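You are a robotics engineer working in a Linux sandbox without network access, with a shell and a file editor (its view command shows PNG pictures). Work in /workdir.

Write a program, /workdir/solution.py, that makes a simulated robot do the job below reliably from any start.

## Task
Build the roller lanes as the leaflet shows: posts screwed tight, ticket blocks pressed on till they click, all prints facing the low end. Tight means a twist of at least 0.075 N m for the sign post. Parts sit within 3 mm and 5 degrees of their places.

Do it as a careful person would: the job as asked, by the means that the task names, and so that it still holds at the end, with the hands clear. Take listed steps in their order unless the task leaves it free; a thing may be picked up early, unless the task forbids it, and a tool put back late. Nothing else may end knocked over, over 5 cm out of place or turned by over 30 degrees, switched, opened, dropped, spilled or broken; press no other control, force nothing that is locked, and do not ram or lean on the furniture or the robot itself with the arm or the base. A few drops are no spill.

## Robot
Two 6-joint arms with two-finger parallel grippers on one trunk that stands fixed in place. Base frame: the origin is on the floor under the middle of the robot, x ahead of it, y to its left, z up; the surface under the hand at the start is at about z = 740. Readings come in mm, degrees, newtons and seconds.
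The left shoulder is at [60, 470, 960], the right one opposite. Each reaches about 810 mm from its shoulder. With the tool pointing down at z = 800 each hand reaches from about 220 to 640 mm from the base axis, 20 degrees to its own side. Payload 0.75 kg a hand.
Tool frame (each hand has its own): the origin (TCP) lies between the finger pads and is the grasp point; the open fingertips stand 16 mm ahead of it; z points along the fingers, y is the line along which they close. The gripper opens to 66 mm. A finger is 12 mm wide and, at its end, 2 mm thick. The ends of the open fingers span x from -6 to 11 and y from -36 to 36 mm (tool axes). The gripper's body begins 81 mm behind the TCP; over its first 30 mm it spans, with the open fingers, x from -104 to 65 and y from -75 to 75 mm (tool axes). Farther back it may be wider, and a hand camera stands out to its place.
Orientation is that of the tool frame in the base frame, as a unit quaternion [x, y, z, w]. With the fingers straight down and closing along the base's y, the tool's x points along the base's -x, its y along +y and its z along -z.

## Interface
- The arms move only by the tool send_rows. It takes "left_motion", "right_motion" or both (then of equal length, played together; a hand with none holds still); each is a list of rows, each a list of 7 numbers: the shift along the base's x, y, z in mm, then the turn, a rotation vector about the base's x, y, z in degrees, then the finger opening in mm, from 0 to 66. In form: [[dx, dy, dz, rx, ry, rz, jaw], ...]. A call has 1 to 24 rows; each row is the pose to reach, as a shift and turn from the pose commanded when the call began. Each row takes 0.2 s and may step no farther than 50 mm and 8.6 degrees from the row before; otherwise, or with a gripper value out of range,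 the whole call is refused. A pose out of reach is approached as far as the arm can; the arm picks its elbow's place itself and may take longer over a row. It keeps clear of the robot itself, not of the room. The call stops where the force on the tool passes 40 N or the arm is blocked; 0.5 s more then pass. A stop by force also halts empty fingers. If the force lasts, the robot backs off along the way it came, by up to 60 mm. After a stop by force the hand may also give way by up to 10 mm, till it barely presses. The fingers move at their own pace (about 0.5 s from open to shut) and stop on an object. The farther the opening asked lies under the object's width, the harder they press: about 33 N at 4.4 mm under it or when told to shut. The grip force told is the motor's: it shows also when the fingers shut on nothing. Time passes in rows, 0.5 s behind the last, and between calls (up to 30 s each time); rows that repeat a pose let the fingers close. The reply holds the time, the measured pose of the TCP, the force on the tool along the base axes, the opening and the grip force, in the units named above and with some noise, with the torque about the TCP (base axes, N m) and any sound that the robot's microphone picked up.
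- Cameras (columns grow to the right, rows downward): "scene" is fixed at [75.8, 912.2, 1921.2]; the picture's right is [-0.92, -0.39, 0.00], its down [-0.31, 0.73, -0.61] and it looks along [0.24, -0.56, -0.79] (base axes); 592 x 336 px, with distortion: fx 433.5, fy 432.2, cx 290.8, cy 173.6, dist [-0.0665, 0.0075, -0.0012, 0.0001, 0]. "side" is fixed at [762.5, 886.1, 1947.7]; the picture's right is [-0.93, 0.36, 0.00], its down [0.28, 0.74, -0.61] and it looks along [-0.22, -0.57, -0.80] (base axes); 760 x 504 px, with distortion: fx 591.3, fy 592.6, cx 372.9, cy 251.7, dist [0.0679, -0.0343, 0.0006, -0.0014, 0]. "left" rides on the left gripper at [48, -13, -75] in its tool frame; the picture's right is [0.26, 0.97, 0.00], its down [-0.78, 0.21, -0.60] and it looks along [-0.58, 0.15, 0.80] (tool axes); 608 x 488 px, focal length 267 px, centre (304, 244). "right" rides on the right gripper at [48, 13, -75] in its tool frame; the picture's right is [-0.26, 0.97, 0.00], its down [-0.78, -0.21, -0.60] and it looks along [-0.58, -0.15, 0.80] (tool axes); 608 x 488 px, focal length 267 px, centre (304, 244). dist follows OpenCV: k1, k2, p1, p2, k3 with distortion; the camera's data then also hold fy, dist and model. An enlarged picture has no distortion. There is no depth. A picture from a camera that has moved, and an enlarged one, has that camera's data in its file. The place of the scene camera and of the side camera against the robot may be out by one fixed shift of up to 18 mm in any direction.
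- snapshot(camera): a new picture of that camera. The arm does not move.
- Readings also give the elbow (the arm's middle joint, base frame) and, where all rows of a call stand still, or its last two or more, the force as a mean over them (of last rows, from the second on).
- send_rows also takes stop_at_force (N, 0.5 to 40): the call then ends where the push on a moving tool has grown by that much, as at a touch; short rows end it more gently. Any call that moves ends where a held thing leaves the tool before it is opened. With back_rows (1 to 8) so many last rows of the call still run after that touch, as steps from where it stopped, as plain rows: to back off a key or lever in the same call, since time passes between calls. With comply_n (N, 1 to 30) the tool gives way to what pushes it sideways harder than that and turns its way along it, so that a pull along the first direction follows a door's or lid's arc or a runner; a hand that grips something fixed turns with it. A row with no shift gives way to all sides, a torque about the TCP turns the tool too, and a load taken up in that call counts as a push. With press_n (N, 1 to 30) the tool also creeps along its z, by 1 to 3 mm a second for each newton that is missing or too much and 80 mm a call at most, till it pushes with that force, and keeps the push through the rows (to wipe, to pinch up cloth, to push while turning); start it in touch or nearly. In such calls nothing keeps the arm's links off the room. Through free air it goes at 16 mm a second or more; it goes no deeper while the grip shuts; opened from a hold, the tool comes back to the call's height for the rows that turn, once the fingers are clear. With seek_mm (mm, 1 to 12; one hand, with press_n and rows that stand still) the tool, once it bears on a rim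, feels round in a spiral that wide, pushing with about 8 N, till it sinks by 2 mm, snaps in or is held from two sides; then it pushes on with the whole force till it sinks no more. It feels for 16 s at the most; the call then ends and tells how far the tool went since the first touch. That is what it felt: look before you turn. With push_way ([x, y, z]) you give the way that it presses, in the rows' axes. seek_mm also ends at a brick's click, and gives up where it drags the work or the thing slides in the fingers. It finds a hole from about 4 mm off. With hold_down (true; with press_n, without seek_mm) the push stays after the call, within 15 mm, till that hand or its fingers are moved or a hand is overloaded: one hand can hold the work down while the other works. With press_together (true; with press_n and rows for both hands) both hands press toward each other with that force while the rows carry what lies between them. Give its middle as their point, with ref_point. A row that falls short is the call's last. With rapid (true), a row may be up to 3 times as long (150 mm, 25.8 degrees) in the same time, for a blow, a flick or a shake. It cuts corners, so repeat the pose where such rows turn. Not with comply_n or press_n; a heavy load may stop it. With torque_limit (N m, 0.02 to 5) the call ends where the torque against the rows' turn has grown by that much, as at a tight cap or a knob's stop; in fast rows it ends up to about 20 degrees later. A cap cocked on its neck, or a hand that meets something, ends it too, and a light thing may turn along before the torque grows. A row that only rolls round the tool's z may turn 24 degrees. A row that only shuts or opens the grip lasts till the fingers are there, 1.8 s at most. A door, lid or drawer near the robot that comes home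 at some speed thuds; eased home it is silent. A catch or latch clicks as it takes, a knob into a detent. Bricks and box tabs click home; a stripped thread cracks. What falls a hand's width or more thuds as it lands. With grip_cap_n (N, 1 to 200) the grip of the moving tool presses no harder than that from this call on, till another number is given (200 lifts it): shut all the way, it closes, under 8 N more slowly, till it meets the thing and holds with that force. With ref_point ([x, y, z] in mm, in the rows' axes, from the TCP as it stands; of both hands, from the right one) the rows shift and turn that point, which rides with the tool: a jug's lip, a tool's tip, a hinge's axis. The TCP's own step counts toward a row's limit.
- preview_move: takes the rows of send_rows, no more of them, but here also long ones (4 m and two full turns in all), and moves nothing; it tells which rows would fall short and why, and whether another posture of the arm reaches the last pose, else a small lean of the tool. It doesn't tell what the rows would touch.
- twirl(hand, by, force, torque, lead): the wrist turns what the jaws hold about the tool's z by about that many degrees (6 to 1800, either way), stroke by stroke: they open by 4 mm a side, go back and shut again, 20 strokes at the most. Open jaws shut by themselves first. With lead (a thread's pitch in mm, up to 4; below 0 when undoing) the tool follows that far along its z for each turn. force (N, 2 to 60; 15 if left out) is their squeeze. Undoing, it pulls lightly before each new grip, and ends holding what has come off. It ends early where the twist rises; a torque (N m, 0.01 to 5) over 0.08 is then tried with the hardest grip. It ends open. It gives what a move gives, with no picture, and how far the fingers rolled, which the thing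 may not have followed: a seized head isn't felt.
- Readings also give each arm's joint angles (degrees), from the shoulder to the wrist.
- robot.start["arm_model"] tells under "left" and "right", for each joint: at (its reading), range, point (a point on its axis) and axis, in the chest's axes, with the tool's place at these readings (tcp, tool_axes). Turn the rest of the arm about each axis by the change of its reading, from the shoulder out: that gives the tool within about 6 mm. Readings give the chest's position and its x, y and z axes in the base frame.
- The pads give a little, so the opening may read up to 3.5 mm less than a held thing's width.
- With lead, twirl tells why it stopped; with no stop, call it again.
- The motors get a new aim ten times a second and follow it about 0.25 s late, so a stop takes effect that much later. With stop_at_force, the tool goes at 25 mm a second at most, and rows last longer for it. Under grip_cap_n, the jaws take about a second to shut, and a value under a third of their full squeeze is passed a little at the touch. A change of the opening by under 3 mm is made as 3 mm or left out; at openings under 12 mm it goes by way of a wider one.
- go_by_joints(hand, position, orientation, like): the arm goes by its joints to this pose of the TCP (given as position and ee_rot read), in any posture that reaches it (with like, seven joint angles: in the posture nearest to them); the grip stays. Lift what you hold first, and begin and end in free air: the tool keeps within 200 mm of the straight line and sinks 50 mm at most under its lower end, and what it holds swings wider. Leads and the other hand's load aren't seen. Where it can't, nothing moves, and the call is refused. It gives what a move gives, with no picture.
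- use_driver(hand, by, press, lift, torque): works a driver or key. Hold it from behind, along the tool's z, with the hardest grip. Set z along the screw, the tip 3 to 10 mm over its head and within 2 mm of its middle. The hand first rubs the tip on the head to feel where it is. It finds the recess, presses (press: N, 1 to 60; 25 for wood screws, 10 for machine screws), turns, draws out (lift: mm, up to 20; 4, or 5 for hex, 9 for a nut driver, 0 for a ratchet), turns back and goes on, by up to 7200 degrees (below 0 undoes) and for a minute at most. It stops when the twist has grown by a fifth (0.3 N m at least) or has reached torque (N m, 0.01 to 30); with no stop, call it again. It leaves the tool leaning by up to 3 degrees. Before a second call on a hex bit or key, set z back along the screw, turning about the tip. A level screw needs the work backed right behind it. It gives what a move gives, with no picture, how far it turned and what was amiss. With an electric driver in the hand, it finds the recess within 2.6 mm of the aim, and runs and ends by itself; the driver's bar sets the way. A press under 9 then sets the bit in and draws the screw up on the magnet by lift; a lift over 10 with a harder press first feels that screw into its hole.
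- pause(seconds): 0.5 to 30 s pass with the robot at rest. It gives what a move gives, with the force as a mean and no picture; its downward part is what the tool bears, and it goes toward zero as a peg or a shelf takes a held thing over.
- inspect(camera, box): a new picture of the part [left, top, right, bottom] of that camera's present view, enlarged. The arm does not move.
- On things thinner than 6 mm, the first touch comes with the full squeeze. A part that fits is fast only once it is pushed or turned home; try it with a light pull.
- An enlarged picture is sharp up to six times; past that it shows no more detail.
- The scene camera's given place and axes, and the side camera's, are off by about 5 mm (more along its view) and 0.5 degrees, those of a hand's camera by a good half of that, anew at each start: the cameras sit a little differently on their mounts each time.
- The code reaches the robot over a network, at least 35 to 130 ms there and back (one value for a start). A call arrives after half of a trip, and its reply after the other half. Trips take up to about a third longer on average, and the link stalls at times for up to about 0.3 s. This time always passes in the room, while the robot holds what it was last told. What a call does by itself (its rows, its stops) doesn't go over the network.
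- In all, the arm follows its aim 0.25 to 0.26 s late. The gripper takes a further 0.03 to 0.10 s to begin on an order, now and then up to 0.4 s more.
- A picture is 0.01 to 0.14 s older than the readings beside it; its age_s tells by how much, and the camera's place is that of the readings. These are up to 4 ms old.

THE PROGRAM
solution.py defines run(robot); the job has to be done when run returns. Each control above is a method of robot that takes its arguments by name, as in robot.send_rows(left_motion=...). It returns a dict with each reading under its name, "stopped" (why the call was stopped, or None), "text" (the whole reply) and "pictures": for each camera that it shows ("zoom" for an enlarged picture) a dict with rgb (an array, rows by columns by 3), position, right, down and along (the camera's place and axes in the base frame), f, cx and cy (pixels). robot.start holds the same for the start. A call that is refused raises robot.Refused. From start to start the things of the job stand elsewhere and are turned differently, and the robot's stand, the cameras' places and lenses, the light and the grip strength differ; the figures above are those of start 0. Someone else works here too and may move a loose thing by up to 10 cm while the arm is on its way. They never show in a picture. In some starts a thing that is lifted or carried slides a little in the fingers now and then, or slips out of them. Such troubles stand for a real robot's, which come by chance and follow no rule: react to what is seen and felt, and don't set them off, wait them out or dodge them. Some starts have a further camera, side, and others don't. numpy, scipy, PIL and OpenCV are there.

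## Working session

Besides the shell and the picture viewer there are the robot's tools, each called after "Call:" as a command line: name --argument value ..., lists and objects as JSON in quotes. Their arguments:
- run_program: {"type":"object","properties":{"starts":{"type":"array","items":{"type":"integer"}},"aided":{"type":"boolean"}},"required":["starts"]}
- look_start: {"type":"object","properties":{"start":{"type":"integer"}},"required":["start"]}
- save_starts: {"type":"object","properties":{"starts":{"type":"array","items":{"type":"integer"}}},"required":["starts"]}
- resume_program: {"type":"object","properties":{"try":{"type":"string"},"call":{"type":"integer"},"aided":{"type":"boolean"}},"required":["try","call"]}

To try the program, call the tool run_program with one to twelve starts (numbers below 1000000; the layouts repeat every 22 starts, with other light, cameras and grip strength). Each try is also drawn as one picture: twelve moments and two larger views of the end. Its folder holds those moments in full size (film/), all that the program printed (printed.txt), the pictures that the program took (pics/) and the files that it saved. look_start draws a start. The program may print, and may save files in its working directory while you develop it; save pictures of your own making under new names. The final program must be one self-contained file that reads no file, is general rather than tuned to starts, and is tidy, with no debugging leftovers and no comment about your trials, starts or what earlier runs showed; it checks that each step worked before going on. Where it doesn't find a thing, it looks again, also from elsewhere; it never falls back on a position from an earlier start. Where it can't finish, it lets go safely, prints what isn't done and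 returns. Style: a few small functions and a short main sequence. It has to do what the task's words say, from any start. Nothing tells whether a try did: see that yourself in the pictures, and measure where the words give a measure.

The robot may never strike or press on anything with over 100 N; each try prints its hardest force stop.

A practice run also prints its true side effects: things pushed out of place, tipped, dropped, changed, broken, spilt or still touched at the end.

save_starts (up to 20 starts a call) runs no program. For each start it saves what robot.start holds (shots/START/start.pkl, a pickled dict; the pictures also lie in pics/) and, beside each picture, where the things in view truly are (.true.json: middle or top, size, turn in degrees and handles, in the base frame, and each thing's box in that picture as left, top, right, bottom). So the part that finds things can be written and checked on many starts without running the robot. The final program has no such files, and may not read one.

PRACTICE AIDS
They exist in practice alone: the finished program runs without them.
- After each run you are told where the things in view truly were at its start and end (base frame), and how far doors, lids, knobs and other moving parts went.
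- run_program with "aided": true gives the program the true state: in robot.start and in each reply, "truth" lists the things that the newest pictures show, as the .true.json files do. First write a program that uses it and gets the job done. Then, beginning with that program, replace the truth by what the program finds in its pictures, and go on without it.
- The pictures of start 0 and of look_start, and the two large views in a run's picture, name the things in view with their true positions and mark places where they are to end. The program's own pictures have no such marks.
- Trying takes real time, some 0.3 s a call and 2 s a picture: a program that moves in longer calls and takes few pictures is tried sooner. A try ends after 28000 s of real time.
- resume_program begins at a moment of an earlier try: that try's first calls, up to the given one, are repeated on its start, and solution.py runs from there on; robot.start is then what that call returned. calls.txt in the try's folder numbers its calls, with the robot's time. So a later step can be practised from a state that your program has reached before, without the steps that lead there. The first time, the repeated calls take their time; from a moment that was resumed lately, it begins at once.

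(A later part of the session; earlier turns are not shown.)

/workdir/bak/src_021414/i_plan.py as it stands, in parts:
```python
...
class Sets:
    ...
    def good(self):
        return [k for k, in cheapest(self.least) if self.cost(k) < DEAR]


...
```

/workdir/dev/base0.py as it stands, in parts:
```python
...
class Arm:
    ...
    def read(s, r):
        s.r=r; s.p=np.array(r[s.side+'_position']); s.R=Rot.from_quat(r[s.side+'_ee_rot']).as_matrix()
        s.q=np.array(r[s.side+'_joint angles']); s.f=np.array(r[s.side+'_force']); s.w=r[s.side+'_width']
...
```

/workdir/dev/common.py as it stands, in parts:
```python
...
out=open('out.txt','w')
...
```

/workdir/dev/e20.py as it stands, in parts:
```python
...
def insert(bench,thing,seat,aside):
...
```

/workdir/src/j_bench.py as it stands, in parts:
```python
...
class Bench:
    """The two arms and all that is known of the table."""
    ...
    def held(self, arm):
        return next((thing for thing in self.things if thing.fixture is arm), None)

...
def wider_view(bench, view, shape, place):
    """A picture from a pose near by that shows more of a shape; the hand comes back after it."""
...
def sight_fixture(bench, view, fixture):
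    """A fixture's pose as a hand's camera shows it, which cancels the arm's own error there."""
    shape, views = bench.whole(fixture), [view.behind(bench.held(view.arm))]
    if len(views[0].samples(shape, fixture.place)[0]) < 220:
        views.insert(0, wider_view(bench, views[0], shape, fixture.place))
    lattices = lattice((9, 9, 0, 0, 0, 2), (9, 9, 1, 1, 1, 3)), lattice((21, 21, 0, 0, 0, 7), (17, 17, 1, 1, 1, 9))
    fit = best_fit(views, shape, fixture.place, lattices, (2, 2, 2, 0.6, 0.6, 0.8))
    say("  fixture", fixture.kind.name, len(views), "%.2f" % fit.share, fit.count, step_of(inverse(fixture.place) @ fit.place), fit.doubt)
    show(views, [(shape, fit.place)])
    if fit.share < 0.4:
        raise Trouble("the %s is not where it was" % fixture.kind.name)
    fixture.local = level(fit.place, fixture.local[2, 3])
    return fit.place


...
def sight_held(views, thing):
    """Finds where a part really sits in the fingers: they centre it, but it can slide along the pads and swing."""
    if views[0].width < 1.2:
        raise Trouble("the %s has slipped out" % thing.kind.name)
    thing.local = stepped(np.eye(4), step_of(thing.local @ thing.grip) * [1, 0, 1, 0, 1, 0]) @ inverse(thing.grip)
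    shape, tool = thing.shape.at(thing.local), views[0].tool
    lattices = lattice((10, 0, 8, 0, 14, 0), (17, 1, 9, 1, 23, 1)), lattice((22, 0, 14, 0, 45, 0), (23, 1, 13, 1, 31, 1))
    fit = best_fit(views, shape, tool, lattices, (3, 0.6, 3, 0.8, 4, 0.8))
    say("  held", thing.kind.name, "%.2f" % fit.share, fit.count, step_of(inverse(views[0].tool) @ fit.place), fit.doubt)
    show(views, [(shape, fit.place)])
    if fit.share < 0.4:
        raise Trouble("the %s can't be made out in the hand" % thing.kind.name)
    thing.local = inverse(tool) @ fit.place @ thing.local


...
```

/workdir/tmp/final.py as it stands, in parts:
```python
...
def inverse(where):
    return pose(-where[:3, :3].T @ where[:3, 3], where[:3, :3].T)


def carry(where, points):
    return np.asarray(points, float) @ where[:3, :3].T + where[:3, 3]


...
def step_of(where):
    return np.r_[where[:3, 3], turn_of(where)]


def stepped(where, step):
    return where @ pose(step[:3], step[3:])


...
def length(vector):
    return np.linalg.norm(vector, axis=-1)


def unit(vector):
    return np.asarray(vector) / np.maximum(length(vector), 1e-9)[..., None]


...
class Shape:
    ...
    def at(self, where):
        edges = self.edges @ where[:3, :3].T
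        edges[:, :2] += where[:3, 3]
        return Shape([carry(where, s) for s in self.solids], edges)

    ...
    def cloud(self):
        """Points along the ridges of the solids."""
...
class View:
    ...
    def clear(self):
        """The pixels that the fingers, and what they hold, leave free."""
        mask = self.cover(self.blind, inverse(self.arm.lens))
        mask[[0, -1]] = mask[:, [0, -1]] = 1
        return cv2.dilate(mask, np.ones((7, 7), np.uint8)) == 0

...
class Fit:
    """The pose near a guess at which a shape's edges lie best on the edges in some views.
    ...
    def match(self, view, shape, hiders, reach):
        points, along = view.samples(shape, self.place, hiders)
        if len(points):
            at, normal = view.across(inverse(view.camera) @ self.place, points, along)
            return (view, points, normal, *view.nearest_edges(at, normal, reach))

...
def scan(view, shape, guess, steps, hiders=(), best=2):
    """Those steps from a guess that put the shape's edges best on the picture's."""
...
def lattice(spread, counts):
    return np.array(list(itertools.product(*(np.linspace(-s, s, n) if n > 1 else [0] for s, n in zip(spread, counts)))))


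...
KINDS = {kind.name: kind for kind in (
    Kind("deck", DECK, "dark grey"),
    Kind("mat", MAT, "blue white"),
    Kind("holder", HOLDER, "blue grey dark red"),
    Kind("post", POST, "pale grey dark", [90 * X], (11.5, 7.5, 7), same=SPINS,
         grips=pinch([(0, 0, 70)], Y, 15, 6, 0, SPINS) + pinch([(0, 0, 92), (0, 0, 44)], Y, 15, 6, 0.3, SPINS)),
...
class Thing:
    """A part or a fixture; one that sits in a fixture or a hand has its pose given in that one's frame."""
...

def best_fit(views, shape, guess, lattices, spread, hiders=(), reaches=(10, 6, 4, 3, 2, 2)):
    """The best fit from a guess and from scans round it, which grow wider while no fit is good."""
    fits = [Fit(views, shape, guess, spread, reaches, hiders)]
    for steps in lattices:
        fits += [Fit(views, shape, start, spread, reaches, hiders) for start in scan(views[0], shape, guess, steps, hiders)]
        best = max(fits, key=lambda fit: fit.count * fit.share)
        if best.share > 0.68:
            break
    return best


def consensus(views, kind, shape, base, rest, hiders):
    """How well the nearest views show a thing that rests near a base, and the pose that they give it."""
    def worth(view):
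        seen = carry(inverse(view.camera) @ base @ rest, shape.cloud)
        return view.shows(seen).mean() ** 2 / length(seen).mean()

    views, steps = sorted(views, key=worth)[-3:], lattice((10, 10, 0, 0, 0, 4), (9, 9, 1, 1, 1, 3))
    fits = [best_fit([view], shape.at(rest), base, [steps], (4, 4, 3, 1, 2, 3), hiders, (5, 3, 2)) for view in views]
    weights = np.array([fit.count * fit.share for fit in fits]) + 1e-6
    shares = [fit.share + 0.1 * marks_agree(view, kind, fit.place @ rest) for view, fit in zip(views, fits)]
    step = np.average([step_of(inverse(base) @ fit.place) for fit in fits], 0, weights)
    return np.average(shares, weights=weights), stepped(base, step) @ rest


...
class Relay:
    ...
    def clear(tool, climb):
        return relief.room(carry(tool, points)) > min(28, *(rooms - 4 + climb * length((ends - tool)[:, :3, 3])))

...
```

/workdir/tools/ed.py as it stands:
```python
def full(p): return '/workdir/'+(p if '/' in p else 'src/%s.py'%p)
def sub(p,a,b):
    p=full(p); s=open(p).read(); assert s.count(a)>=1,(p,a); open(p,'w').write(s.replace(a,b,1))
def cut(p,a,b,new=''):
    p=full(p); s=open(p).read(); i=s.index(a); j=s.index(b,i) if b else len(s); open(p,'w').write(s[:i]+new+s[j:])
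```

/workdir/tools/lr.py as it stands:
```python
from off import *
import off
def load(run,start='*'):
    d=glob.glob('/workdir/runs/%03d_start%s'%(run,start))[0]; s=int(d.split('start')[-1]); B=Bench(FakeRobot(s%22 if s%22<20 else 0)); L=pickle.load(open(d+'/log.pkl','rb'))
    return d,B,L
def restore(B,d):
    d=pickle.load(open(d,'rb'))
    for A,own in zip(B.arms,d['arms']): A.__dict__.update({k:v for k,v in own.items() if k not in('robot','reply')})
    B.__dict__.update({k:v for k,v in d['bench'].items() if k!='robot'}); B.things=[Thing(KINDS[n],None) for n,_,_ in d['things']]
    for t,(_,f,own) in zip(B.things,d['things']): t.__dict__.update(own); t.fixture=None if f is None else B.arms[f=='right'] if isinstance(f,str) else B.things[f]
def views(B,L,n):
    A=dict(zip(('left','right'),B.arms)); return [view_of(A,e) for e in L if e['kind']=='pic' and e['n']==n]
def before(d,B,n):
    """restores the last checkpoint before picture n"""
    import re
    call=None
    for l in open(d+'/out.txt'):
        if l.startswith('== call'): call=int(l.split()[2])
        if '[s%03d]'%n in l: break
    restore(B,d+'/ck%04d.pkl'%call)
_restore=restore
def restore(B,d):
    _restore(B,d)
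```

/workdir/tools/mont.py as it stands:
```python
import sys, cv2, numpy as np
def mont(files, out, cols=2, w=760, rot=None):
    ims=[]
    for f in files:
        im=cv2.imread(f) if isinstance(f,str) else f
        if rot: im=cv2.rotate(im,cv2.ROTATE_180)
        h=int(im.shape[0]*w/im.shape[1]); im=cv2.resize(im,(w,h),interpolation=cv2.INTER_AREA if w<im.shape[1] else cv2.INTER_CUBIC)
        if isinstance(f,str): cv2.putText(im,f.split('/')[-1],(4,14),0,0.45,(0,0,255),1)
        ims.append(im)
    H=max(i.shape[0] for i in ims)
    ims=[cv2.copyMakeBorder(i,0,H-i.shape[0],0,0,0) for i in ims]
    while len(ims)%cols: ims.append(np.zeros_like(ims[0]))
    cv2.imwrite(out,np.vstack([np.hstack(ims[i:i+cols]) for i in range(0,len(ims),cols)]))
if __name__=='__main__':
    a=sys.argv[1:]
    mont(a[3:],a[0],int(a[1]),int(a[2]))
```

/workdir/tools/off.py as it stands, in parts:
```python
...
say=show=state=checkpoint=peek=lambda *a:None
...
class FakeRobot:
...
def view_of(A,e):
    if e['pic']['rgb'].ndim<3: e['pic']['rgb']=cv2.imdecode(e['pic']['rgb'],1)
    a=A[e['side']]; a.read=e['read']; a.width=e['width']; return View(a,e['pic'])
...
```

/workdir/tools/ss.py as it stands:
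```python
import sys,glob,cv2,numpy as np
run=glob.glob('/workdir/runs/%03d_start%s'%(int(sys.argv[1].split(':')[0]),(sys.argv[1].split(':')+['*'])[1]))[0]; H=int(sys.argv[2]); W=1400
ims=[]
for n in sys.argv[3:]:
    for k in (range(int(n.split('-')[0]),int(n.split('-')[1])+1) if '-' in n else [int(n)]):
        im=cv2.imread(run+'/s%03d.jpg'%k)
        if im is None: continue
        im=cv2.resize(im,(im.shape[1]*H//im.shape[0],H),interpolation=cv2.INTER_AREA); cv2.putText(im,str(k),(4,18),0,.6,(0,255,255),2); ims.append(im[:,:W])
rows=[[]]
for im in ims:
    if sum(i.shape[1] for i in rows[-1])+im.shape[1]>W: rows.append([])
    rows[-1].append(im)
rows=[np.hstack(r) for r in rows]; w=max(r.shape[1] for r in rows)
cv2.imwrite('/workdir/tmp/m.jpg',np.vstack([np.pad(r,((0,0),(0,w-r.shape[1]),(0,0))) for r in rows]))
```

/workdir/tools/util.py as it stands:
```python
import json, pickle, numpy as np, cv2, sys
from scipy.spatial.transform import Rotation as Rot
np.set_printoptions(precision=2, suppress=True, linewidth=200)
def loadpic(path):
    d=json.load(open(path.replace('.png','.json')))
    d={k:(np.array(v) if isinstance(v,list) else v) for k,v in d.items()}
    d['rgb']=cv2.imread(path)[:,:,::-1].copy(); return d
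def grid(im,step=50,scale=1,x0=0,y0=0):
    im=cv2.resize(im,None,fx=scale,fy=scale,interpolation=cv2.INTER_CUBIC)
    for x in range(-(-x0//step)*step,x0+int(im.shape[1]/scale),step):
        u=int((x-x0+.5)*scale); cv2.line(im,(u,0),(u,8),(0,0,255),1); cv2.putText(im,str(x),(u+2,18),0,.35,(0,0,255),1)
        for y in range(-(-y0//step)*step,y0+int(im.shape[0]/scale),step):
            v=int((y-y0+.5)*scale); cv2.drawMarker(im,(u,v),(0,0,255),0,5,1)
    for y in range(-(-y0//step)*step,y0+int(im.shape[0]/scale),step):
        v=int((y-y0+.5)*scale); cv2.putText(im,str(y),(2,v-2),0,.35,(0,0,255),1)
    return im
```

```bash
cd /workdir; grep "TRIAL\|held" runs/038_start62/out.txt | sed -E "s/\] \[0\..*//; s/\('(rail|stop)', //g" | cut -c1-170
```

```text
  held stop 0.80 180 [-2.65  0.83 -2.46  1.67  3.52  0.3 
TRIAL 0 [ 0.56 -0.08 15.76] [[96.0, 0.0, 23.0], 0), [-96.0, 1.0, 23.0], 0), [-0.0, 1.0, 22.0], 0), [51.0, -94.0, 47.0], 4)]
TRIAL   wiggle 0 2 [ 1.49 -0.38 15.72] [-1.3 -2.5  5.4]
TRIAL   wiggle 0 -2 [-0.94 -0.54 15.76] [13.9 11.1  0.1]
TRIAL   wiggle 0 4 [ 0.11 -0.11  6.76] [-13.2 -14.4   2.4]
TRIAL   after [[97.0, 0.0, 23.0], 1), [-96.0, 1.0, 23.0], 0), [0.0, 0.0, 23.0], 0), [51.0, -94.0, 38.0], 3)]
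  held stop 0.77 172 [-0.2   0.63  0.09  1.53  0.7   0.83
TRIAL -4 [-2.31 -0.78 18.46] [[96.0, 0.0, 22.0], 0), [-96.0, 1.0, 23.0], 0), [0.0, 0.0, 23.0], 1), [46.0, -94.0, 50.0], 1)]
TRIAL   wiggle 1 2 [-4.06 -0.65 17.97] [15.8 11.7 -1.1]
TRIAL   wiggle 1 -2 [-3.69 -0.65 17.31] [-13.8  -9.4   3.9]
TRIAL   wiggle 1 4 [-5.7  -0.62 17.65] [16.9 10.6 -1.4]
TRIAL   wiggle 1 -4 [-3.19 -0.68 17.05] [-16.8 -11.    3.4]
TRIAL   press 6 [-5.39 -0.27 10.85] [2.7 2.  6.5]
TRIAL   after [[96.0, 0.0, 23.0], 0), [-96.0, 1.0, 22.0], 0), [0.0, 0.0, 23.0], 0), [42.0, -94.0, 44.0], 8)]
  held stop 0.81 173 [ 0.63  1.21  1.03  1.16  5.99 -0.93
TRIAL -3 [-1.59  0.06  3.65] [[96.0, 0.0, 22.0], 0), [-96.0, 1.0, 23.0], 0), [0.0, 0.0, 22.0], 0), [47.0, -94.0, 37.0], 2)]
  held stop 0.83 169 [-1.25  0.44  0.63  0.96  4.3   0.3 
TRIAL -2 [-0.93  0.12 17.27] [[96.0, 0.0, 23.0], 0), [-96.0, 1.0, 23.0], 0), [-0.0, 1.0, 22.0], 0), [46.0, -94.0, 48.0], 2)]
TRIAL   wiggle 1 2 [-5.28  0.69  7.64] [14.3 10.4 -4.6]
TRIAL   after [[96.0, 0.0, 23.0], 0), [-96.0, 1.0, 23.0], 0), [-2.0, 1.0, 23.0], 4), [43.0, -93.0, 40.0], 1)]
  held stop 0.81 167 [ 0.31  0.96 -0.38  0.78 -1.74 -0.55
TRIAL -1 [-1.15  0.95  0.96] [[96.0, 0.0, 22.0], 0), [-96.0, 1.0, 23.0], 0), [-0.0, 1.0, 22.0], 0), [47.0, -94.0, 36.0], 1)]
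  held stop 0.76 153 [-0.46  0.96 -0.4   0.97  0.68 -0.8 
TRIAL 1 [1.41 0.42 2.33] [[96.0, 0.0, 22.0], 0), [-96.0, 1.0, 23.0], 0), [-0.0, 1.0, 22.0], 0), [48.0, -94.0, 36.0], 1)]
  held stop 0.80 163 [ 0.16  0.94  0.1   0.55 -0.32 -0.53
TRIAL 2 [ 3.3   0.96 12.43] [[96.0, 0.0, 23.0], 0), [-96.0, 1.0, 23.0], 0), [-0.0, 1.0, 22.0], 0), [51.0, -94.0, 47.0], 4)]
TRIAL   wiggle 0 2 [ 3.25  0.78 12.55] [-12.4  -9.1   7.3]
TRIAL   wiggle 0 -2 [-0.02  0.75 12.26] [ 9.   8.7 -1.6]
TRIAL   wiggle 0 4 [ 6.07  0.18 12.76] [-10.9  -9.    7.8]
TRIAL   wiggle 0 -4 [-2.76 -0.03 11.85] [11.6 11.2 -0.9]
TRIAL   press 6 [-2.53  0.63  8.92] [4.7 4.9 9.7]
TRIAL   press 10 [-2.13  0.6   8.75] [-4.1 -2.  18. ]
TRIAL   after [[94.0, -1.0, 23.0], 5), [-96.0, 1.0, 22.0], 0), [-1.0, 0.0, 23.0], 1), [47.0, -94.0, 43.0], 9)]
  held stop 0.79 159 [-0.11  0.21 -0.44  0.25 -4.63  0.85
TRIAL 3 [ 5.61 -0.05 13.49] [[96.0, 0.0, 23.0], 0), [-96.0, 1.0, 23.0], 0), [0.0, 0.0, 22.0], 0), [52.0, -94.0, 48.0], 3)]
TRIAL   wiggle 1 2 [ 1.61  0.62 13.79] [13.9 10.8 -0.5]
TRIAL   wiggle 1 -2 [ 4.24 -0.02 13.25] [-13.9 -10.6   7.6]
TRIAL   wiggle 1 4 [ 2.51  0.77 13.39] [14.7 10.4 -1.2]
TRIAL   wiggle 1 -4 [ 4.51 -0.25 13.34] [-12.8  -8.7   6.4]
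TRIAL   press 6 [2.64 0.35 7.04] [-1.9 -1.5  7.2]
TRIAL   after [[95.0, -1.0, 23.0], 2), [-96.0, 1.0, 23.0], 0), [0.0, 0.0, 22.0], 0), [51.0, -94.0, 40.0], 15)]
  held stop 0.74 182 [  1.45   0.07  -1.11   0.06 -11.74   1.48
TRIAL 4 [ 7.55 -1.1  18.26] [[97.0, 0.0, 23.0], 1), [-96.0, 1.0, 23.0], 0), [0.0, 0.0, 22.0], 0), [56.0, -94.0, 50.0], 1)]
TRIAL   wiggle 0 2 [ 0.73 -0.57 18.69] [-7.1 -4.5 -0.1]
TRIAL   wiggle 0 -2 [-0.75 -0.78 18.48] [14.7 13.8  1.5]
TRIAL   wiggle 0 4 [ 3.96 -0.6  18.26] [-14.1 -13.    5.5]
TRIAL   wiggle 0 -4 [-2.03 -0.92 18.08] [14.9 14.2  0.9]
TRIAL   press 6 [-4.82 -0.09  8.62] [-0.8 -1.4  7.8]
TRIAL   after [[93.0, 0.0, 23.0], 6), [-96.0, 1.0, 23.0], 0), [-1.0, 0.0, 23.0], 2), [47.0, -94.0, 40.0], 14)]
  held stop 0.82 185 [  2.29   0.94   1.05   0.19 -14.75   0.02
TRIAL 0 [-6.74 21.83 26.25] [[96.0, 0.0, 22.0], 0), [-96.0, 1.0, 23.0], 0), [0.0, 0.0, 23.0], 0), [40.0, -70.0, 61.0], 9)]
  held stop 0.62 146 [-2.8  -0.   -4.9   0.3   1.01  0.52
TRIAL 0 [-10.99  22.36  33.72] [[96.0, 0.0, 22.0], 0), [-96.0, 1.0, 23.0], 0), [0.0, 0.0, 23.0], 0), [35.0, -71.0, 66.0], 7)]
  held stop 0.73 118 [ -6.32   0.12 -11.4    0.51   4.89   1.11
TRIAL 0 [-2.54 19.76 36.66] [[96.0, 0.0, 23.0], 0), [-96.0, 1.0, 23.0], 0), [0.0, 0.0, 22.0], 0), [42.0, -74.0, 58.0], 28)]
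```

```bash
cd /workdir/tools && cat > held.py <<'EOF'
"""collects the held-part pictures of some runs -> tmp/held.pkl"""
from lr import *
import re
C=[]
for d in sorted(glob.glob('/workdir/runs/03[67]_start*')):
    run,s=int(d.split('/')[-1][:3]),d.split('start')[-1]; d,B,L=load(run,s); restore(B,sorted(glob.glob(d+'/ck*.pkl'))[0]); txt=open(d+'/out.txt').read()
    for m in re.finditer(r'  held ([a-z ]+) (\S+) \d+ \[(.*?)\].*\n    \[s(\d+)',txt):
        n=int(m[4]); share=float(m[2]); step=np.array(m[3].split(),float)
        if m[1] not in('stop','header') and share>0.8 and n%5: continue
        place=next(e for e in L if e['kind']=='show' and e['n']==n)['places'][0]
        C.append(dict(tag='%d:%s:%d'%(run,s,n),name=m[1],share=share,step=step,raw=[e for e in L if e['kind']=='pic' and e['n']==n],arms=[{k:v for k,v in a.__dict__.items() if k not in('robot','reply')} for a in B.arms]))
print(len(C),[(c['tag'],c['name'],c['share']) for c in C if c['share']<.72 and c['name']!='stop'])
EOF
python3 held.py; sed -n '236,250p' ../runs/037_start84/out.txt | cut -c1-150;  sed -n '76,88p' ../runs/037_start78/out.txt | cut -c1-150
```

```text
301 [('36:44:28', 'post', 0.68), ('36:44:34', 'post', 0.63), ('36:44:49', 'rail', 0.66), ('36:46:11', 'post', 0.6), ('36:46:50', 'rail', 0.66), ('36:46:55', 'rail', 0.69), ('36:50:21', 'rail', 0.68), ('36:50:26', 'rail', 0.67), ('36:52:33', 'rail', 0.62), ('36:52:38', 'rail', 0.58), ('36:54:94', 'yellow block', 0.69), ('36:56:13', 'orange block', 0.31), ('36:56:33', 'post', 0.59), ('36:56:51', 'rail', 0.71), ('36:56:103', 'yellow block', 0.54), ('37:57:26', 'rail', 0.6), ('37:57:53', 'roller', 0.69), ('37:58:37', 'rail', 0.66), ('37:58:42', 'rail', 0.7), ('37:60:17', 'post', 0.7), ('37:60:39', 'post', 0.64), ('37:60:59', 'rail', 0.67),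 ('37:60:197', 'header', 0.7), ('37:60:200', 'header', 0.71), ('37:60:203', 'header', 0.69), ('37:60:212', 'header', 0.7), ('37:62:107', 'orange block', 0.69), ('37:63:6', 'yellow block', 0.71), ('37:63:29', 'rail', 0.65), ('37:71:38', 'rail', 0.62), ('37:71:58', 'roller', 0.68), ('37:71:116', 'yellow block', 0.7), ('37:71:130', 'orange block', 0.71), ('37:71:140', 'orange block', 0.69), ('37:78:13', 'orange block', 0.3), ('37:78:16', 'orange block', 0.34), ('37:78:113', 'yellow block', 0.68), ('37:78:116', 'yellow block', 0.7), ('37:84:26', 'rail', 0.67), ('37:84:43', 'roller', 0.41), ('37:84:46', 'roller', 0.32), ('37:84:49', 'roller', 0.37)]
  lifted F [ 1.7 -1.7 -7.1] M [-0.14, -0.1, -0.07] w 20.3 30.6  
insert left 0.5
  held roller 0.41 118 [-0.1  -0.56  0.23 -0.1  -0.5   1.11] [0.75 0.13 0.28 0.77 0.77 0.18]
    [s043]
  fixture deck 1 0.80 261 [ 0.54 -0.41  2.09  0.51  0.19 -0.2 ] [0.06 0.06 0.14 0.09 0.11 0.04]
    [s044]
  over [0.07 0.29 0.29] [-0.08 -0.31  0.06]
    stage 19.9 [ 0.49  1.94 -3.14] [ 0.8 -2.1  4.7]
    stage 12.2 [-0.68  2.04 -5.14] [ 1.5 -0.7  5.9]
  lowered [ -0.68   2.04 -17.39] F [ 1.5 -0.7  5.9] M [-0.02, 0.17, -0.02] w 20.3 31.1  
    [s045]
insert left 0.4
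  held roller 0.32 101 [-5.15 -0.62  0.07  0.02  8.11  0.98] [0.23 0.14 0.13 0.76 0.25 0.19]
    [s046]
TROUBLE the roller can't be made out in the hand [('build', 2086), ('install', 1802), ('insert', 1634), ('sight_held', 1500)]
    [s011]
  pulled [ -48. -127.    0.] [-36.  12.   0.] [474.81  71.26 761.     0.     0.   -82.85] 9.54658828323377
plan orange block [706.71 388.58 749.11] 3.8 left [ 0 20] [15.5 15.  16.  90.  -0.  -0. ]
  part orange block 0.95 117 [ 0.26 -0.94 -1.09 -0.56  0.3  -0.07] [0.19 0.21 0.48 0.52 0.51 0.3 ]
    [s012]
  at grip [-0.64  1.12 -2.49]
  at grip again [-1.43  1.33 -2.31]
  shut F [-0.5 -0.9  4.7] M [0.13, 0.21, -0.01] w 33.2 32.8  
  lifted F [ 1.8 -0.2 -4.2] M [0.01, -0.16, -0.02] w 32.5 31.3  
  held orange block 0.30 30 [-1.62 -0.    3.07  0.06  1.26 -0.07] [0.36 0.34 0.92 0.75 0.87 0.44]
    [s013]
TROUBLE the orange block can't be made out in the hand [('build', 2079), ('make_room', 2025), ('move_aside', 1740), ('pick', 1582), ('sight_held', 150
    [s014]
```

```bash
cd /workdir/tools && python3 ss.py 37:84 320 42 43 && cp ../tmp/m.jpg ../tmp/m1.jpg && python3 ss.py 37:78 320 12 13 16 && cp ../tmp/m.jpg ../tmp/m2.jpg && python3 ss.py 37:60 320 200 202 && python3 -c "
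import cv2,numpy as np
ims=[cv2.imread('../tmp/m%s.jpg'%k) for k in('1','2','')]; w=max(i.shape[1] for i in ims)
cv2.imwrite('../tmp/m.jpg',np.vstack([np.pad(i,((0,0),(0,w-i.shape[1]),(0,0))) for i in ims]))"; sed -n '229,236p' ../runs/037_start84/out.txt | cut -c1-150; cat lr.py | tail -12
```

```text
  AUDIT deck [-0.56 -4.96  0.    0.    0.   -0.45] [('side rail', [96.0, -0.0, 23.0], 0.0, 0), ('side rail', [-95.0, 0.0, 23.0], 0.0, 0), ('side rail'
== call 511 clock 891.3 real 812 rail
plan roller [304.59 331.13 750.63] 0.9 left [0 0] [ -4.11   0.     8.92 179.32   0.    15.69]
  part roller 0.40 42 [ 9.15 -1.74  0.99  0.06 -0.1  -0.2 ] [0.6  0.11 0.83 1.49 1.36 0.31]
    [s042]
  at grip [ 0.62  0.27 -0.35]
  shut F [-0.7  0.9  4.5] M [0.14, 0.08, 0.03] w 20.3 30.6  
  lifted F [ 1.7 -1.7 -7.1] M [-0.14, -0.1, -0.07] w 20.3 30.6  
    A=dict(zip(('left','right'),B.arms)); return [view_of(A,e) for e in L if e['kind']=='pic' and e['n']==n]
def before(d,B,n):
    """restores the last checkpoint before picture n"""
    import re
    call=None
    for l in open(d+'/out.txt'):
        if l.startswith('== call'): call=int(l.split()[2])
        if '[s%03d]'%n in l: break
    restore(B,d+'/ck%04d.pkl'%call)
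_restore=restore
def restore(B,d):
    _restore(B,d)
```

View /workdir/tmp/m.jpg

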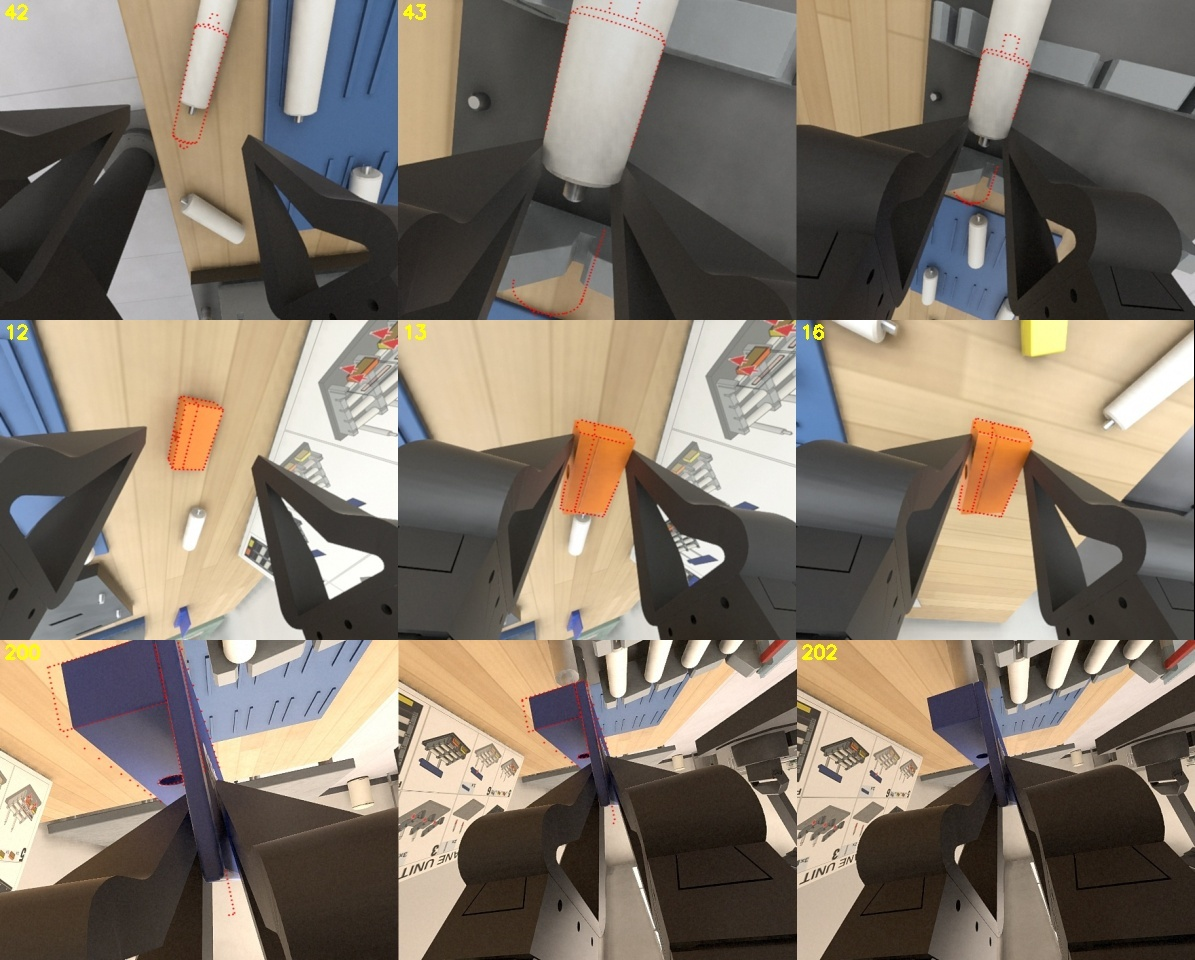

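```bash
cd /workdir/tools && cat > held.py <<'EOF'
"""collects the held-part pictures of some runs -> tmp/held.pkl"""
from lr import *
import re
C=[]
for d in sorted(glob.glob('/workdir/runs/03[67]_start*')):
    run,s=int(d.split('/')[-1][:3]),d.split('start')[-1]; d,B,L=load(run,s); restore(B,sorted(glob.glob(d+'/ck*.pkl'))[0]); lines_=open(d+'/out.txt').read().split('\n')
    for i,l in enumerate(lines_):
        last=lambda:stepped(np.eye(4),np.array(re.findall(r'\[(.*?)\]',l)[-1].split(),float))
        if l.startswith('plan '): grip=last(); local=inverse(grip)
        if l.startswith('hand over'): nxt=last()
        if l.startswith('  has it'): grip=nxt; local=inverse(grip)
        m=re.match(r'  held ([a-z ]+) (\S+) \d+ \[(.*?)\]',l)
        if not m: continue
        n=int(lines_[i+1].strip()[2:-1]); share=float(m[2]); step=np.array(m[3].split(),float)
        local=stepped(np.eye(4),step)@stepped(np.eye(4),step_of(local@grip)*[1,0,1,0,1,0])@inverse(grip)
        if not(s=='60' and m[1] in('stop','header')) and n%(2 if m[1]=='header' else 4): continue
        C.append(dict(tag='%d:%s:%d'%(run,s,n),name=m[1],share=share,grip=grip,local=local,raw=[e for e in L if e['kind']=='pic' and e['n']==n],arms=[{k:v for k,v in a.__dict__.items() if k not in('robot','reply')} for a in B.arms]))
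pickle.dump(C,open('../tmp/held.pkl','wb')); import collections; print(collections.Counter(c['name'] for c in C))
EOF
python3 held.py
cat > t85.py <<'EOF'
"""reference poses by exhaustive search"""
from lr import *
C=pickle.load(open('../tmp/held.pkl','rb')); B=Bench(FakeRobot(0)); A=dict(zip(('left','right'),B.arms)); R={}
rng=np.random.default_rng(0)
for c in C[int(sys.argv[1])::2]:
    for a,own in zip(B.arms,c['arms']): a.__dict__.update(own)
    V=[view_of(A,e) for e in c['raw']][-2:]; shape=KINDS[c['name']].shape; tool=V[0].tool; t=time.time()
    local=stepped(np.eye(4),step_of(c['local']@c['grip'])*[1,0,1,0,1,0])@inverse(c['grip']); sh=shape.at(local)
    starts=[tool]+scan(V[-1],sh,tool,lattice((16,0,16,0,24,0),(25,1,25,1,33,1)),best=14)
    fits=[Fit(V,sh,s,(3,.6,3,.8,4,.8),(10,6,4,3,2,2)) for s in starts]; k=int(np.argmax([f.count*f.share for f in fits])); k2=int(np.argmax([f.share for f in fits]))
    R[c['tag']]=inverse(tool)@fits[k].place@local
    off_=lambda f:length(carry(f.place,sh.cloud)-carry(fits[0].place,sh.cloud)).max()
    if off_(fits[k])>2.5 or off_(fits[k2])>2.5: print(c['tag'],c['name'],len(V),'own %.2f %d'%(fits[0].share,fits[0].count),*['| #%d %.2f %d %s'%(j,fits[j].share,fits[j].count,step_of(inverse(fits[0].place)@fits[j].place)[::2].round(0)) for j in {k:0,k2:0}],flush=True)
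    c['raw']=None
pickle.dump(R,open('../tmp/heldref%s.pkl'%sys.argv[1],'wb'))
EOF
export OMP_NUM_THREADS=1 OPENBLAS_NUM_THREADS=1; time (timeout 550 python3 t85.py 0 > ../tmp/a.txt 2>&1 & timeout 550 python3 t85.py 1 > ../tmp/b.txt 2>&1; wait); sort ../tmp/a.txt ../tmp/b.txt | cut -c1-130
```

```text
Counter({'roller': 40, 'stop': 30, 'header': 27, 'orange block': 16, 'post': 11, 'rail': 10, 'yellow block': 9})
36:46:104 yellow block 2 own 0.60 106 | #9 0.99 163 [-5.  2.  3.]
36:46:28 post 2 own 0.70 171 | #4 0.92 215 [-1. -3.  1.]
36:52:124 orange block 2 own 0.94 342 | #3 0.96 343 [-3. -0. -0.]
36:52:150 header 1 own 0.96 123 | #12 0.97 135 [-6. -5. -0.] | #3 0.98 129 [-1.  0.  0.]
36:54:112 stop 2 own 0.97 276 | #10 0.94 290 [ 3.  0. -0.] | #12 0.97 278 [-0.  0.  0.]
36:56:120 header 1 own 0.80 60 | #2 0.80 70 [-1.  1.  1.] | #3 0.82 62 [ 0. -0. -0.]
37:58:68 roller 2 own 0.41 135 | #8 0.84 280 [ 2. -0.  1.]
37:60:123 stop 2 own 0.67 283 | #12 0.82 373 [  0.   7. -11.]
37:60:126 stop 2 own 0.58 203 | #10 0.81 380 [ -7.  10. -18.]
37:60:129 stop 2 own 0.52 203 | #13 0.82 392 [ -1.  10. -13.]
37:60:132 stop 2 own 0.52 180 | #1 0.82 390 [ -9.   8. -22.]
37:60:135 stop 2 own 0.51 183 | #5 0.81 384 [ -6.   8. -20.]
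37:60:138 stop 2 own 0.50 182 | #9 0.85 406 [-13.   8. -20.]
37:60:141 stop 2 own 0.59 199 | #12 0.78 388 [ -6.   9. -20.] | #7 0.79 378 [-10.   8. -22.]
37:60:146 stop 2 own 0.51 212 | #4 0.82 389 [ -4.   9. -16.]
37:60:149 stop 2 own 0.56 248 | #10 0.81 384 [ -3.  10. -12.] | #3 0.82 378 [ -6.   9. -13.]
37:60:152 stop 2 own 0.68 332 | #1 0.89 443 [ 4. -5.  4.]
37:60:155 stop 2 own 0.60 248 | #10 0.79 372 [ 5. -1.  0.] | #9 0.80 367 [-0. -1.  2.]
37:60:160 stop 2 own 0.66 297 | #7 0.80 399 [-0.  1. -4.]
37:60:163 stop 2 own 0.64 325 | #11 0.84 456 [ 2. -4.  2.]
37:60:168 stop 1 own 0.66 131 | #6 0.81 164 [-3. -3. -1.]
37:60:172 stop 2 own 0.61 300 | #6 0.71 355 [-11.  -5.  -0.]
37:60:174 stop 1 own 0.64 137 | #0 0.64 137 [0. 0. 0.] | #6 0.65 130 [4. 3. 3.]
37:60:182 stop 2 own 0.67 204 | #10 0.84 249 [1. 2. 1.]
37:60:185 stop 2 own 0.71 280 | #14 0.82 350 [ 3.  1. -5.]
37:60:188 stop 2 own 0.55 198 | #10 0.89 349 [0. 7. 2.]
37:60:191 stop 2 own 0.54 204 | #1 0.78 298 [ 0.  9. -1.]
37:60:197 header 2 own 0.54 181 | #1 0.73 243 [ 1. -2. -0.]
37:60:200 header 2 own 0.69 231 | #7 0.73 245 [1. 1. 3.]
37:60:203 header 2 own 0.67 224 | #4 0.71 243 [1. 2. 3.]
37:60:212 header 2 own 0.64 219 | #3 0.71 246 [1. 2. 4.]
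37:60:215 header 2 own 0.65 224 | #1 0.71 244 [ 0. -1.  0.] | #4 0.72 220 [ 0.  5. -5.]
37:60:220 header 1 own 0.74 88 | #3 0.77 94 [0. 2. 2.]
37:60:223 header 1 own 0.84 143 | #3 0.84 146 [7. 1. 0.]
37:62:124 stop 2 own 0.38 98 | #5 0.79 206 [1. 1. 4.]
37:62:152 header 2 own 0.71 199 | #7 0.94 270 [-3. -2. -2.]
37:63:120 header 2 own 0.68 92 | #11 0.84 105 [ 3. -7.  1.] | #5 0.85 104 [ 3. -7.  1.]
37:78:116 yellow block 2 own 0.69 186 | #0 0.69 186 [0. 0. 0.] | #8 0.77 164 [ 4. -0. -9.]
37:78:16 orange block 1 own 0.37 37 | #12 0.37 47 [ 14. -15. -18.]
37:78:40 post 2 own 0.46 84 | #4 0.77 131 [ 2. -2. -0.]
37:84:116 stop 2 own 0.46 131 | #11 0.83 329 [ 9. 14. -5.] | #2 0.85 299 [-1. 10. -4.]
37:84:128 header 2 own 0.70 182 | #9 0.95 246 [-2. -1.  0.] | #1 0.95 242 [ 1. -0. -0.]
real	1m53.858s
user	3m7.109s
sys	0m30.312s
```

```bash
cd /workdir/tools && cat > e202.py <<'EOF'
from ed import *
cut('h_find','def best_fit(','def consensus(','''def best_fit(views, shape, guess, lattices, spread, hiders=(), reaches=(10, 6, 4, 3, 2, 2), good=0.68):
    """The best fit from a guess and from scans round it, which grow wider while no fit is good."""
    fits = [Fit(views, shape, guess, spread, reaches, hiders)]
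    for steps, tries in zip(lattices, (2, 12)):
        starts = scan(views[-1], shape, guess, steps, hiders, tries)
        fits += [Fit(views, shape, start, spread, reaches, hiders) for start in starts]
        best = max(fits, key=lambda fit: fit.count * fit.share ** 2)
        if best.share > good:
            break
    return best


def slid(views, shape, fit, spread, hiders=()):
    """A fit made anew, since long edges fit just as well when a shape has slid along them."""
    along = np.linalg.svd(shape.cloud - shape.cloud.mean(0), full_matrices=False)[2][0]
    ways = unit(shape.edges[:, 1] - shape.edges[:, 0])
    slides = np.outer(np.arange(-45, 45, 0.5), np.r_[ways[abs(ways @ along).argmax()], 0, 0, 0])
    return best_fit(views, shape, fit.place, [slides], spread, hiders, (4, 3, 2, 2))


''')
sub('j_bench','views.insert(0, wider_view(bench, views[0], shape, fixture.place))','views.append(wider_view(bench, views[0], shape, fixture.place))')
cut('j_bench','    lattices = lattice((10, 0, 8, 0, 14, 0)','    say("  held"','''    lattices = lattice((6, 0, 6, 0, 8, 0), (13, 1, 13, 1, 17, 1)), lattice((18, 0, 16, 0, 36, 0), (25, 1, 23, 1, 41, 1))
    spread = 3, 0.6, 3, 0.8, 4, 0.8
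    fit = slid(views, shape, best_fit(views, shape, tool, lattices, spread, good=0.85), spread)
''')
EOF
python3 e202.py
cat > t86.py <<'EOF'
"""in-hand search from disturbed guesses"""
from lr import *
import off
C=pickle.load(open('../tmp/held.pkl','rb')); B=Bench(FakeRobot(0)); A=dict(zip(('left','right'),B.arms)); rng=np.random.default_rng(0); S=[]
off.say=lambda *a:S.append(float(a[2]))
for c in [c for c in C if c['name'].split()[-1] in sys.argv[2]][int(sys.argv[1])::2]:
    for a,own in zip(B.arms,c['arms']): a.__dict__.update(own)
    V=[view_of(A,e) for e in c['raw']][-2:]; k=KINDS[c['name']]; R=[]; S.clear(); t0=time.time()
    if len(V)==2 and V[0].focal==V[1].focal: V=V[1:]
    for n in range(4):
        t=Thing(k,stepped(np.eye(4),rng.uniform(-1,1,6)*[12,0,10,0,18,0]*(n>0))@c['local']); t.grip=c['grip']
        with suppress(Trouble): sight_held(V,t)
        R.append(t.local)
    b=int(np.argmax(S)); E=[length(carry(r-R[b],k.shape.cloud)).max() for r in R]; own=length(carry(c['local']-R[b],k.shape.cloud)).max()
    print('BAD' if max(E)>2.5 else 'ok',c['tag'],c['name'],len(V),'was %.2f'%c['share'],'%.0f'%own,np.array(S),np.round(E),'%.1fs'%((time.time()-t0)/4),flush=True); c['raw']=None
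EOF
cat > two.sh <<'EOF'
#!/bin/bash
export OMP_NUM_THREADS=1 OPENBLAS_NUM_THREADS=1; p=$1; shift
(timeout 570 python3 $p 0 "$@" > ../tmp/a.txt 2>&1 & timeout 570 python3 $p 1 "$@" > ../tmp/b.txt 2>&1; wait); sort ../tmp/a.txt ../tmp/b.txt
EOF
chmod +x two.sh; ./two.sh t86.py stop,header,roller,post,rail,block > ../tmp/c.txt; grep -c ^ok ../tmp/c.txt; grep -v "^ok" ../tmp/c.txt | cut -c1-120;  grep "^ok 37:60" ../tmp/c.txt
```

```text
86
BAD 36:44:28 post 2 was 0.68 0 [0.7  0.69 0.69 0.68] [0. 0. 0. 4.] 1.9s
BAD 36:45:100 stop 2 was 0.82 1 [0.78 0.8  0.81 0.81] [ 7. 12.  0.  5.] 1.4s
BAD 36:45:12 post 2 was 0.95 1 [0.94 0.62 0.93 0.94] [0. 4. 0. 0.] 0.6s
BAD 36:45:4 post 2 was 0.93 1 [0.92 0.58 0.65 0.94] [ 0.  7. 12.  0.] 0.7s
BAD 36:46:8 post 2 was 0.88 1 [0.89 0.87 0.87 0.92] [3. 3. 3. 0.] 0.4s
BAD 36:49:44 header 1 was 0.95 4 [0.95 0.95 0.95 0.95] [ 0.  2.  0. 13.] 0.1s
BAD 36:49:46 header 1 was 0.86 12 [0.88 0.9  0.91 0.92] [ 9. 18.  9.  0.] 0.1s
BAD 36:50:2 header 1 was 0.76 13 [0.76 0.78 0.76 0.79] [14. 10. 10.  0.] 1.4s
BAD 36:50:88 orange block 2 was 0.80 7 [0.81 0.92 0.81 0.81] [6. 0. 6. 6.] 1.2s
BAD 36:52:112 orange block 2 was 0.86 0 [0.84 0.69 0.85 0.69] [2. 8. 0. 0.] 0.8s
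BAD 36:52:150 header 1 was 0.95 2 [0.98 0.97 0.98 0.96] [0. 1. 1. 5.] 0.2s
BAD 36:52:154 header 2 was 0.78 5 [0.85 0.84 0.84 0.92] [5. 5. 5. 0.] 1.4s
BAD 36:54:112 stop 2 was 0.93 2 [0.96 0.93 0.93 0.96] [0. 4. 4. 0.] 0.4s
BAD 36:54:124 header 1 was 0.82 12 [0.77 0.82 0.82 0.82] [18.  0. 12. 30.] 1.1s
BAD 37:57:108 header 2 was 0.78 13 [0.77 0.76 0.77 0.79] [12.  8. 13.  0.] 1.8s
BAD 37:58:104 orange block 2 was 0.94 1 [0.94 0.94 0.94 0.86] [0. 0. 0. 8.] 0.2s
BAD 37:58:2 header 1 was 0.77 12 [0.79 0.8  0.81 0.75] [12.  2.  0. 19.] 1.5s
BAD 37:58:32 rail 2 was 0.76 7 [0.75 0.76 0.75 0.76] [7. 0. 7. 7.] 2.0s
BAD 37:60:123 stop 2 was 0.70 14 [0.83 0.82 0.8  0.83] [0. 4. 4. 0.] 1.7s
BAD 37:60:126 stop 2 was 0.68 28 [0.81 0.8  0.82 0.8 ] [1. 1. 0. 3.] 1.7s
BAD 37:60:129 stop 2 was 0.48 31 [0.82 0.82 0.82 0.81] [0. 3. 1. 2.] 1.8s
BAD 37:60:135 stop 2 was 0.62 31 [0.83 0.81 0.7  0.81] [ 0.  1. 15.  2.] 1.8s
BAD 37:60:138 stop 2 was 0.62 30 [0.82 0.84 0.84 0.84] [1. 0. 1. 3.] 1.8s
BAD 37:60:141 stop 2 was 0.68 35 [0.78 0.79 0.79 0.59] [ 0.  0.  0. 33.] 1.7s
BAD 37:60:146 stop 2 was 0.53 29 [0.82 0.81 0.82 0.48] [ 0.  3.  3. 40.] 1.8s
BAD 37:60:149 stop 2 was 0.59 25 [0.82 0.81 0.84 0.81] [3. 4. 0. 3.] 1.8s
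BAD 37:60:152 stop 2 was 0.87 1 [0.9  0.89 0.89 0.89] [0. 2. 2. 5.] 1.3s
BAD 37:60:155 stop 2 was 0.73 5 [0.8  0.81 0.8  0.8 ] [3. 0. 1. 3.] 1.4s
BAD 37:60:160 stop 2 was 0.63 5 [0.85 0.84 0.79 0.79] [0. 4. 8. 5.] 1.6s
BAD 37:60:166 stop 2 was 0.69 20 [0.76 0.76 0.76 0.77] [6. 2. 6. 0.] 1.6s
BAD 37:60:168 stop 1 was 0.77 11 [0.88 0.82 0.83 0.85] [0. 7. 6. 7.] 1.1s
BAD 37:60:172 stop 2 was 0.62 14 [0.72 0.83 0.74 0.75] [16.  0. 12. 11.] 1.6s
BAD 37:60:178 stop 1 was 0.81 7 [0.81 0.82 0.9  0.89] [6. 5. 0. 1.] 1.4s
BAD 37:60:180 stop 1 was 0.73 3 [0.81 0.73 0.74 0.81] [0. 3. 3. 0.] 1.2s
BAD 37:60:182 stop 2 was 0.57 13 [0.83 0.69 0.84 0.84] [ 0. 11.  0.  0.] 1.6s
BAD 37:60:185 stop 2 was 0.68 12 [0.83 0.73 0.72 0.83] [ 0. 11.  6.  0.] 1.7s
BAD 37:60:197 header 2 was 0.70 9 [0.73 0.72 0.71 0.7 ] [0. 0. 9. 9.] 1.7s
BAD 37:60:200 header 2 was 0.71 9 [0.73 0.7  0.71 0.7 ] [0. 9. 8. 9.] 1.7s
BAD 37:60:206 header 2 was 0.72 8 [0.69 0.68 0.73 0.73] [ 8. 13.  0.  1.] 1.7s
BAD 37:60:209 header 2 was 0.72 2 [0.71 0.72 0.71 0.72] [0. 0. 8. 0.] 1.8s
BAD 37:60:212 header 2 was 0.70 8 [0.71 0.72 0.7  0.69] [0. 0. 8. 8.] 1.9s
BAD 37:60:215 header 2 was 0.72 8 [0.73 0.7  0.72 0.71] [0. 8. 1. 1.] 1.6s
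BAD 37:60:220 header 1 was 0.73 9 [0.84 0.75 0.84 0.75] [ 0. 13.  0. 13.] 1.5s
BAD 37:60:223 header 1 was 0.88 2 [0.91 0.89 0.88 0.87] [ 0.  3. 11. 10.] 1.4s
BAD 37:60:52 rail 2 was 0.73 4 [0.67 0.7  0.68 0.69] [4. 0. 4. 0.] 2.0s
BAD 37:62:152 header 2 was 0.94 9 [0.93 0.93 0.93 0.93] [ 0. 14.  1.  8.] 0.6s
BAD 37:62:28 rail 2 was 0.81 1 [0.8  0.8  0.81 0.56] [ 0.  0.  0. 51.] 2.2s
BAD 37:62:36 rail 2 was 0.81 3 [0.81 0.57 0.81 0.81] [0. 6. 0. 0.] 1.8s
BAD 37:63:120 header 2 was 0.82 4 [0.83 0.81 0.8  0.48] [ 0.  8.  8. 20.] 1.0s
BAD 37:63:8 post 2 was 0.74 3 [0.75 0.76 0.73 0.76] [4. 0. 1. 0.] 0.9s
BAD 37:78:116 yellow block 2 was 0.70 7 [0.75 0.75 0.75 0.74] [ 0.  0.  0. 10.] 1.6s
BAD 37:78:16 orange block 1 was 0.34 31 [0.44 0.48 0.52 0.48] [34. 29.  0.  7.] 1.4s
BAD 37:78:22 header 1 was 0.78 4 [0.79 0.77 0.81 0.79] [4. 3. 0. 1.] 1.1s
BAD 37:84:104 orange block 1 was 0.90 1 [0.9  0.88 0.9  0.9 ] [ 0.  1. 19. 18.] 0.3s
BAD 37:84:116 stop 2 was 0.86 1 [0.81 0.85 0.85 0.82] [11.  0.  1. 17.] 1.4s
BAD 37:84:122 header 2 was 0.95 2 [0.94 0.93 0.94 0.94] [ 0. 10.  6.  6.] 0.2s
BAD 37:84:128 header 2 was 0.95 2 [0.96 0.94 0.95 0.94] [0. 3. 2. 4.] 0.5s
ok 37:60:100 roller 2 was 0.84 0 [0.83 0.83 0.83 0.83] [0. 0. 0. 0.] 1.6s
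ok 37:60:108 yellow block 2 was 0.96 1 [0.95 0.95 0.95 0.95] [0. 0. 0. 0.] 0.4s
ok 37:60:132 stop 2 was 0.67 33 [0.82 0.8  0.83 0.82] [0. 1. 0. 2.] 1.7s
ok 37:60:163 stop 2 was 0.78 3 [0.84 0.82 0.84 0.83] [0. 1. 0. 1.] 1.6s
ok 37:60:170 stop 1 was 0.69 1 [0.69 0.71 0.7  0.7 ] [0. 0. 0. 0.] 1.4s
ok 37:60:174 stop 1 was 0.62 7 [0.64 0.63 0.63 0.64] [0. 1. 0. 1.] 1.4s
ok 37:60:188 stop 2 was 0.89 2 [0.84 0.85 0.85 0.85] [0. 0. 0. 0.] 0.9s
ok 37:60:191 stop 2 was 0.78 1 [0.77 0.76 0.75 0.75] [0. 0. 0. 0.] 1.9s
ok 37:60:203 header 2 was 0.69 1 [0.71 0.7  0.69 0.69] [0. 0. 0. 0.] 1.6s
ok 37:60:225 header 2 was 0.92 1 [0.94 0.92 0.93 0.94] [0. 0. 0. 0.] 0.2s
ok 37:60:28 post 2 was 0.94 1 [0.93 0.93 0.93 0.94] [0. 0. 0. 0.] 0.9s
ok 37:60:4 roller 1 was 0.86 2 [0.8  0.79 0.79 0.81] [0. 0. 0. 0.] 1.4s
ok 37:60:64 roller 2 was 0.81 1 [0.81 0.81 0.81 0.81] [0. 0. 0. 0.] 1.6s
ok 37:60:84 roller 2 was 0.80 0 [0.8  0.8  0.81 0.81] [0. 0. 0. 0.] 1.6s
```

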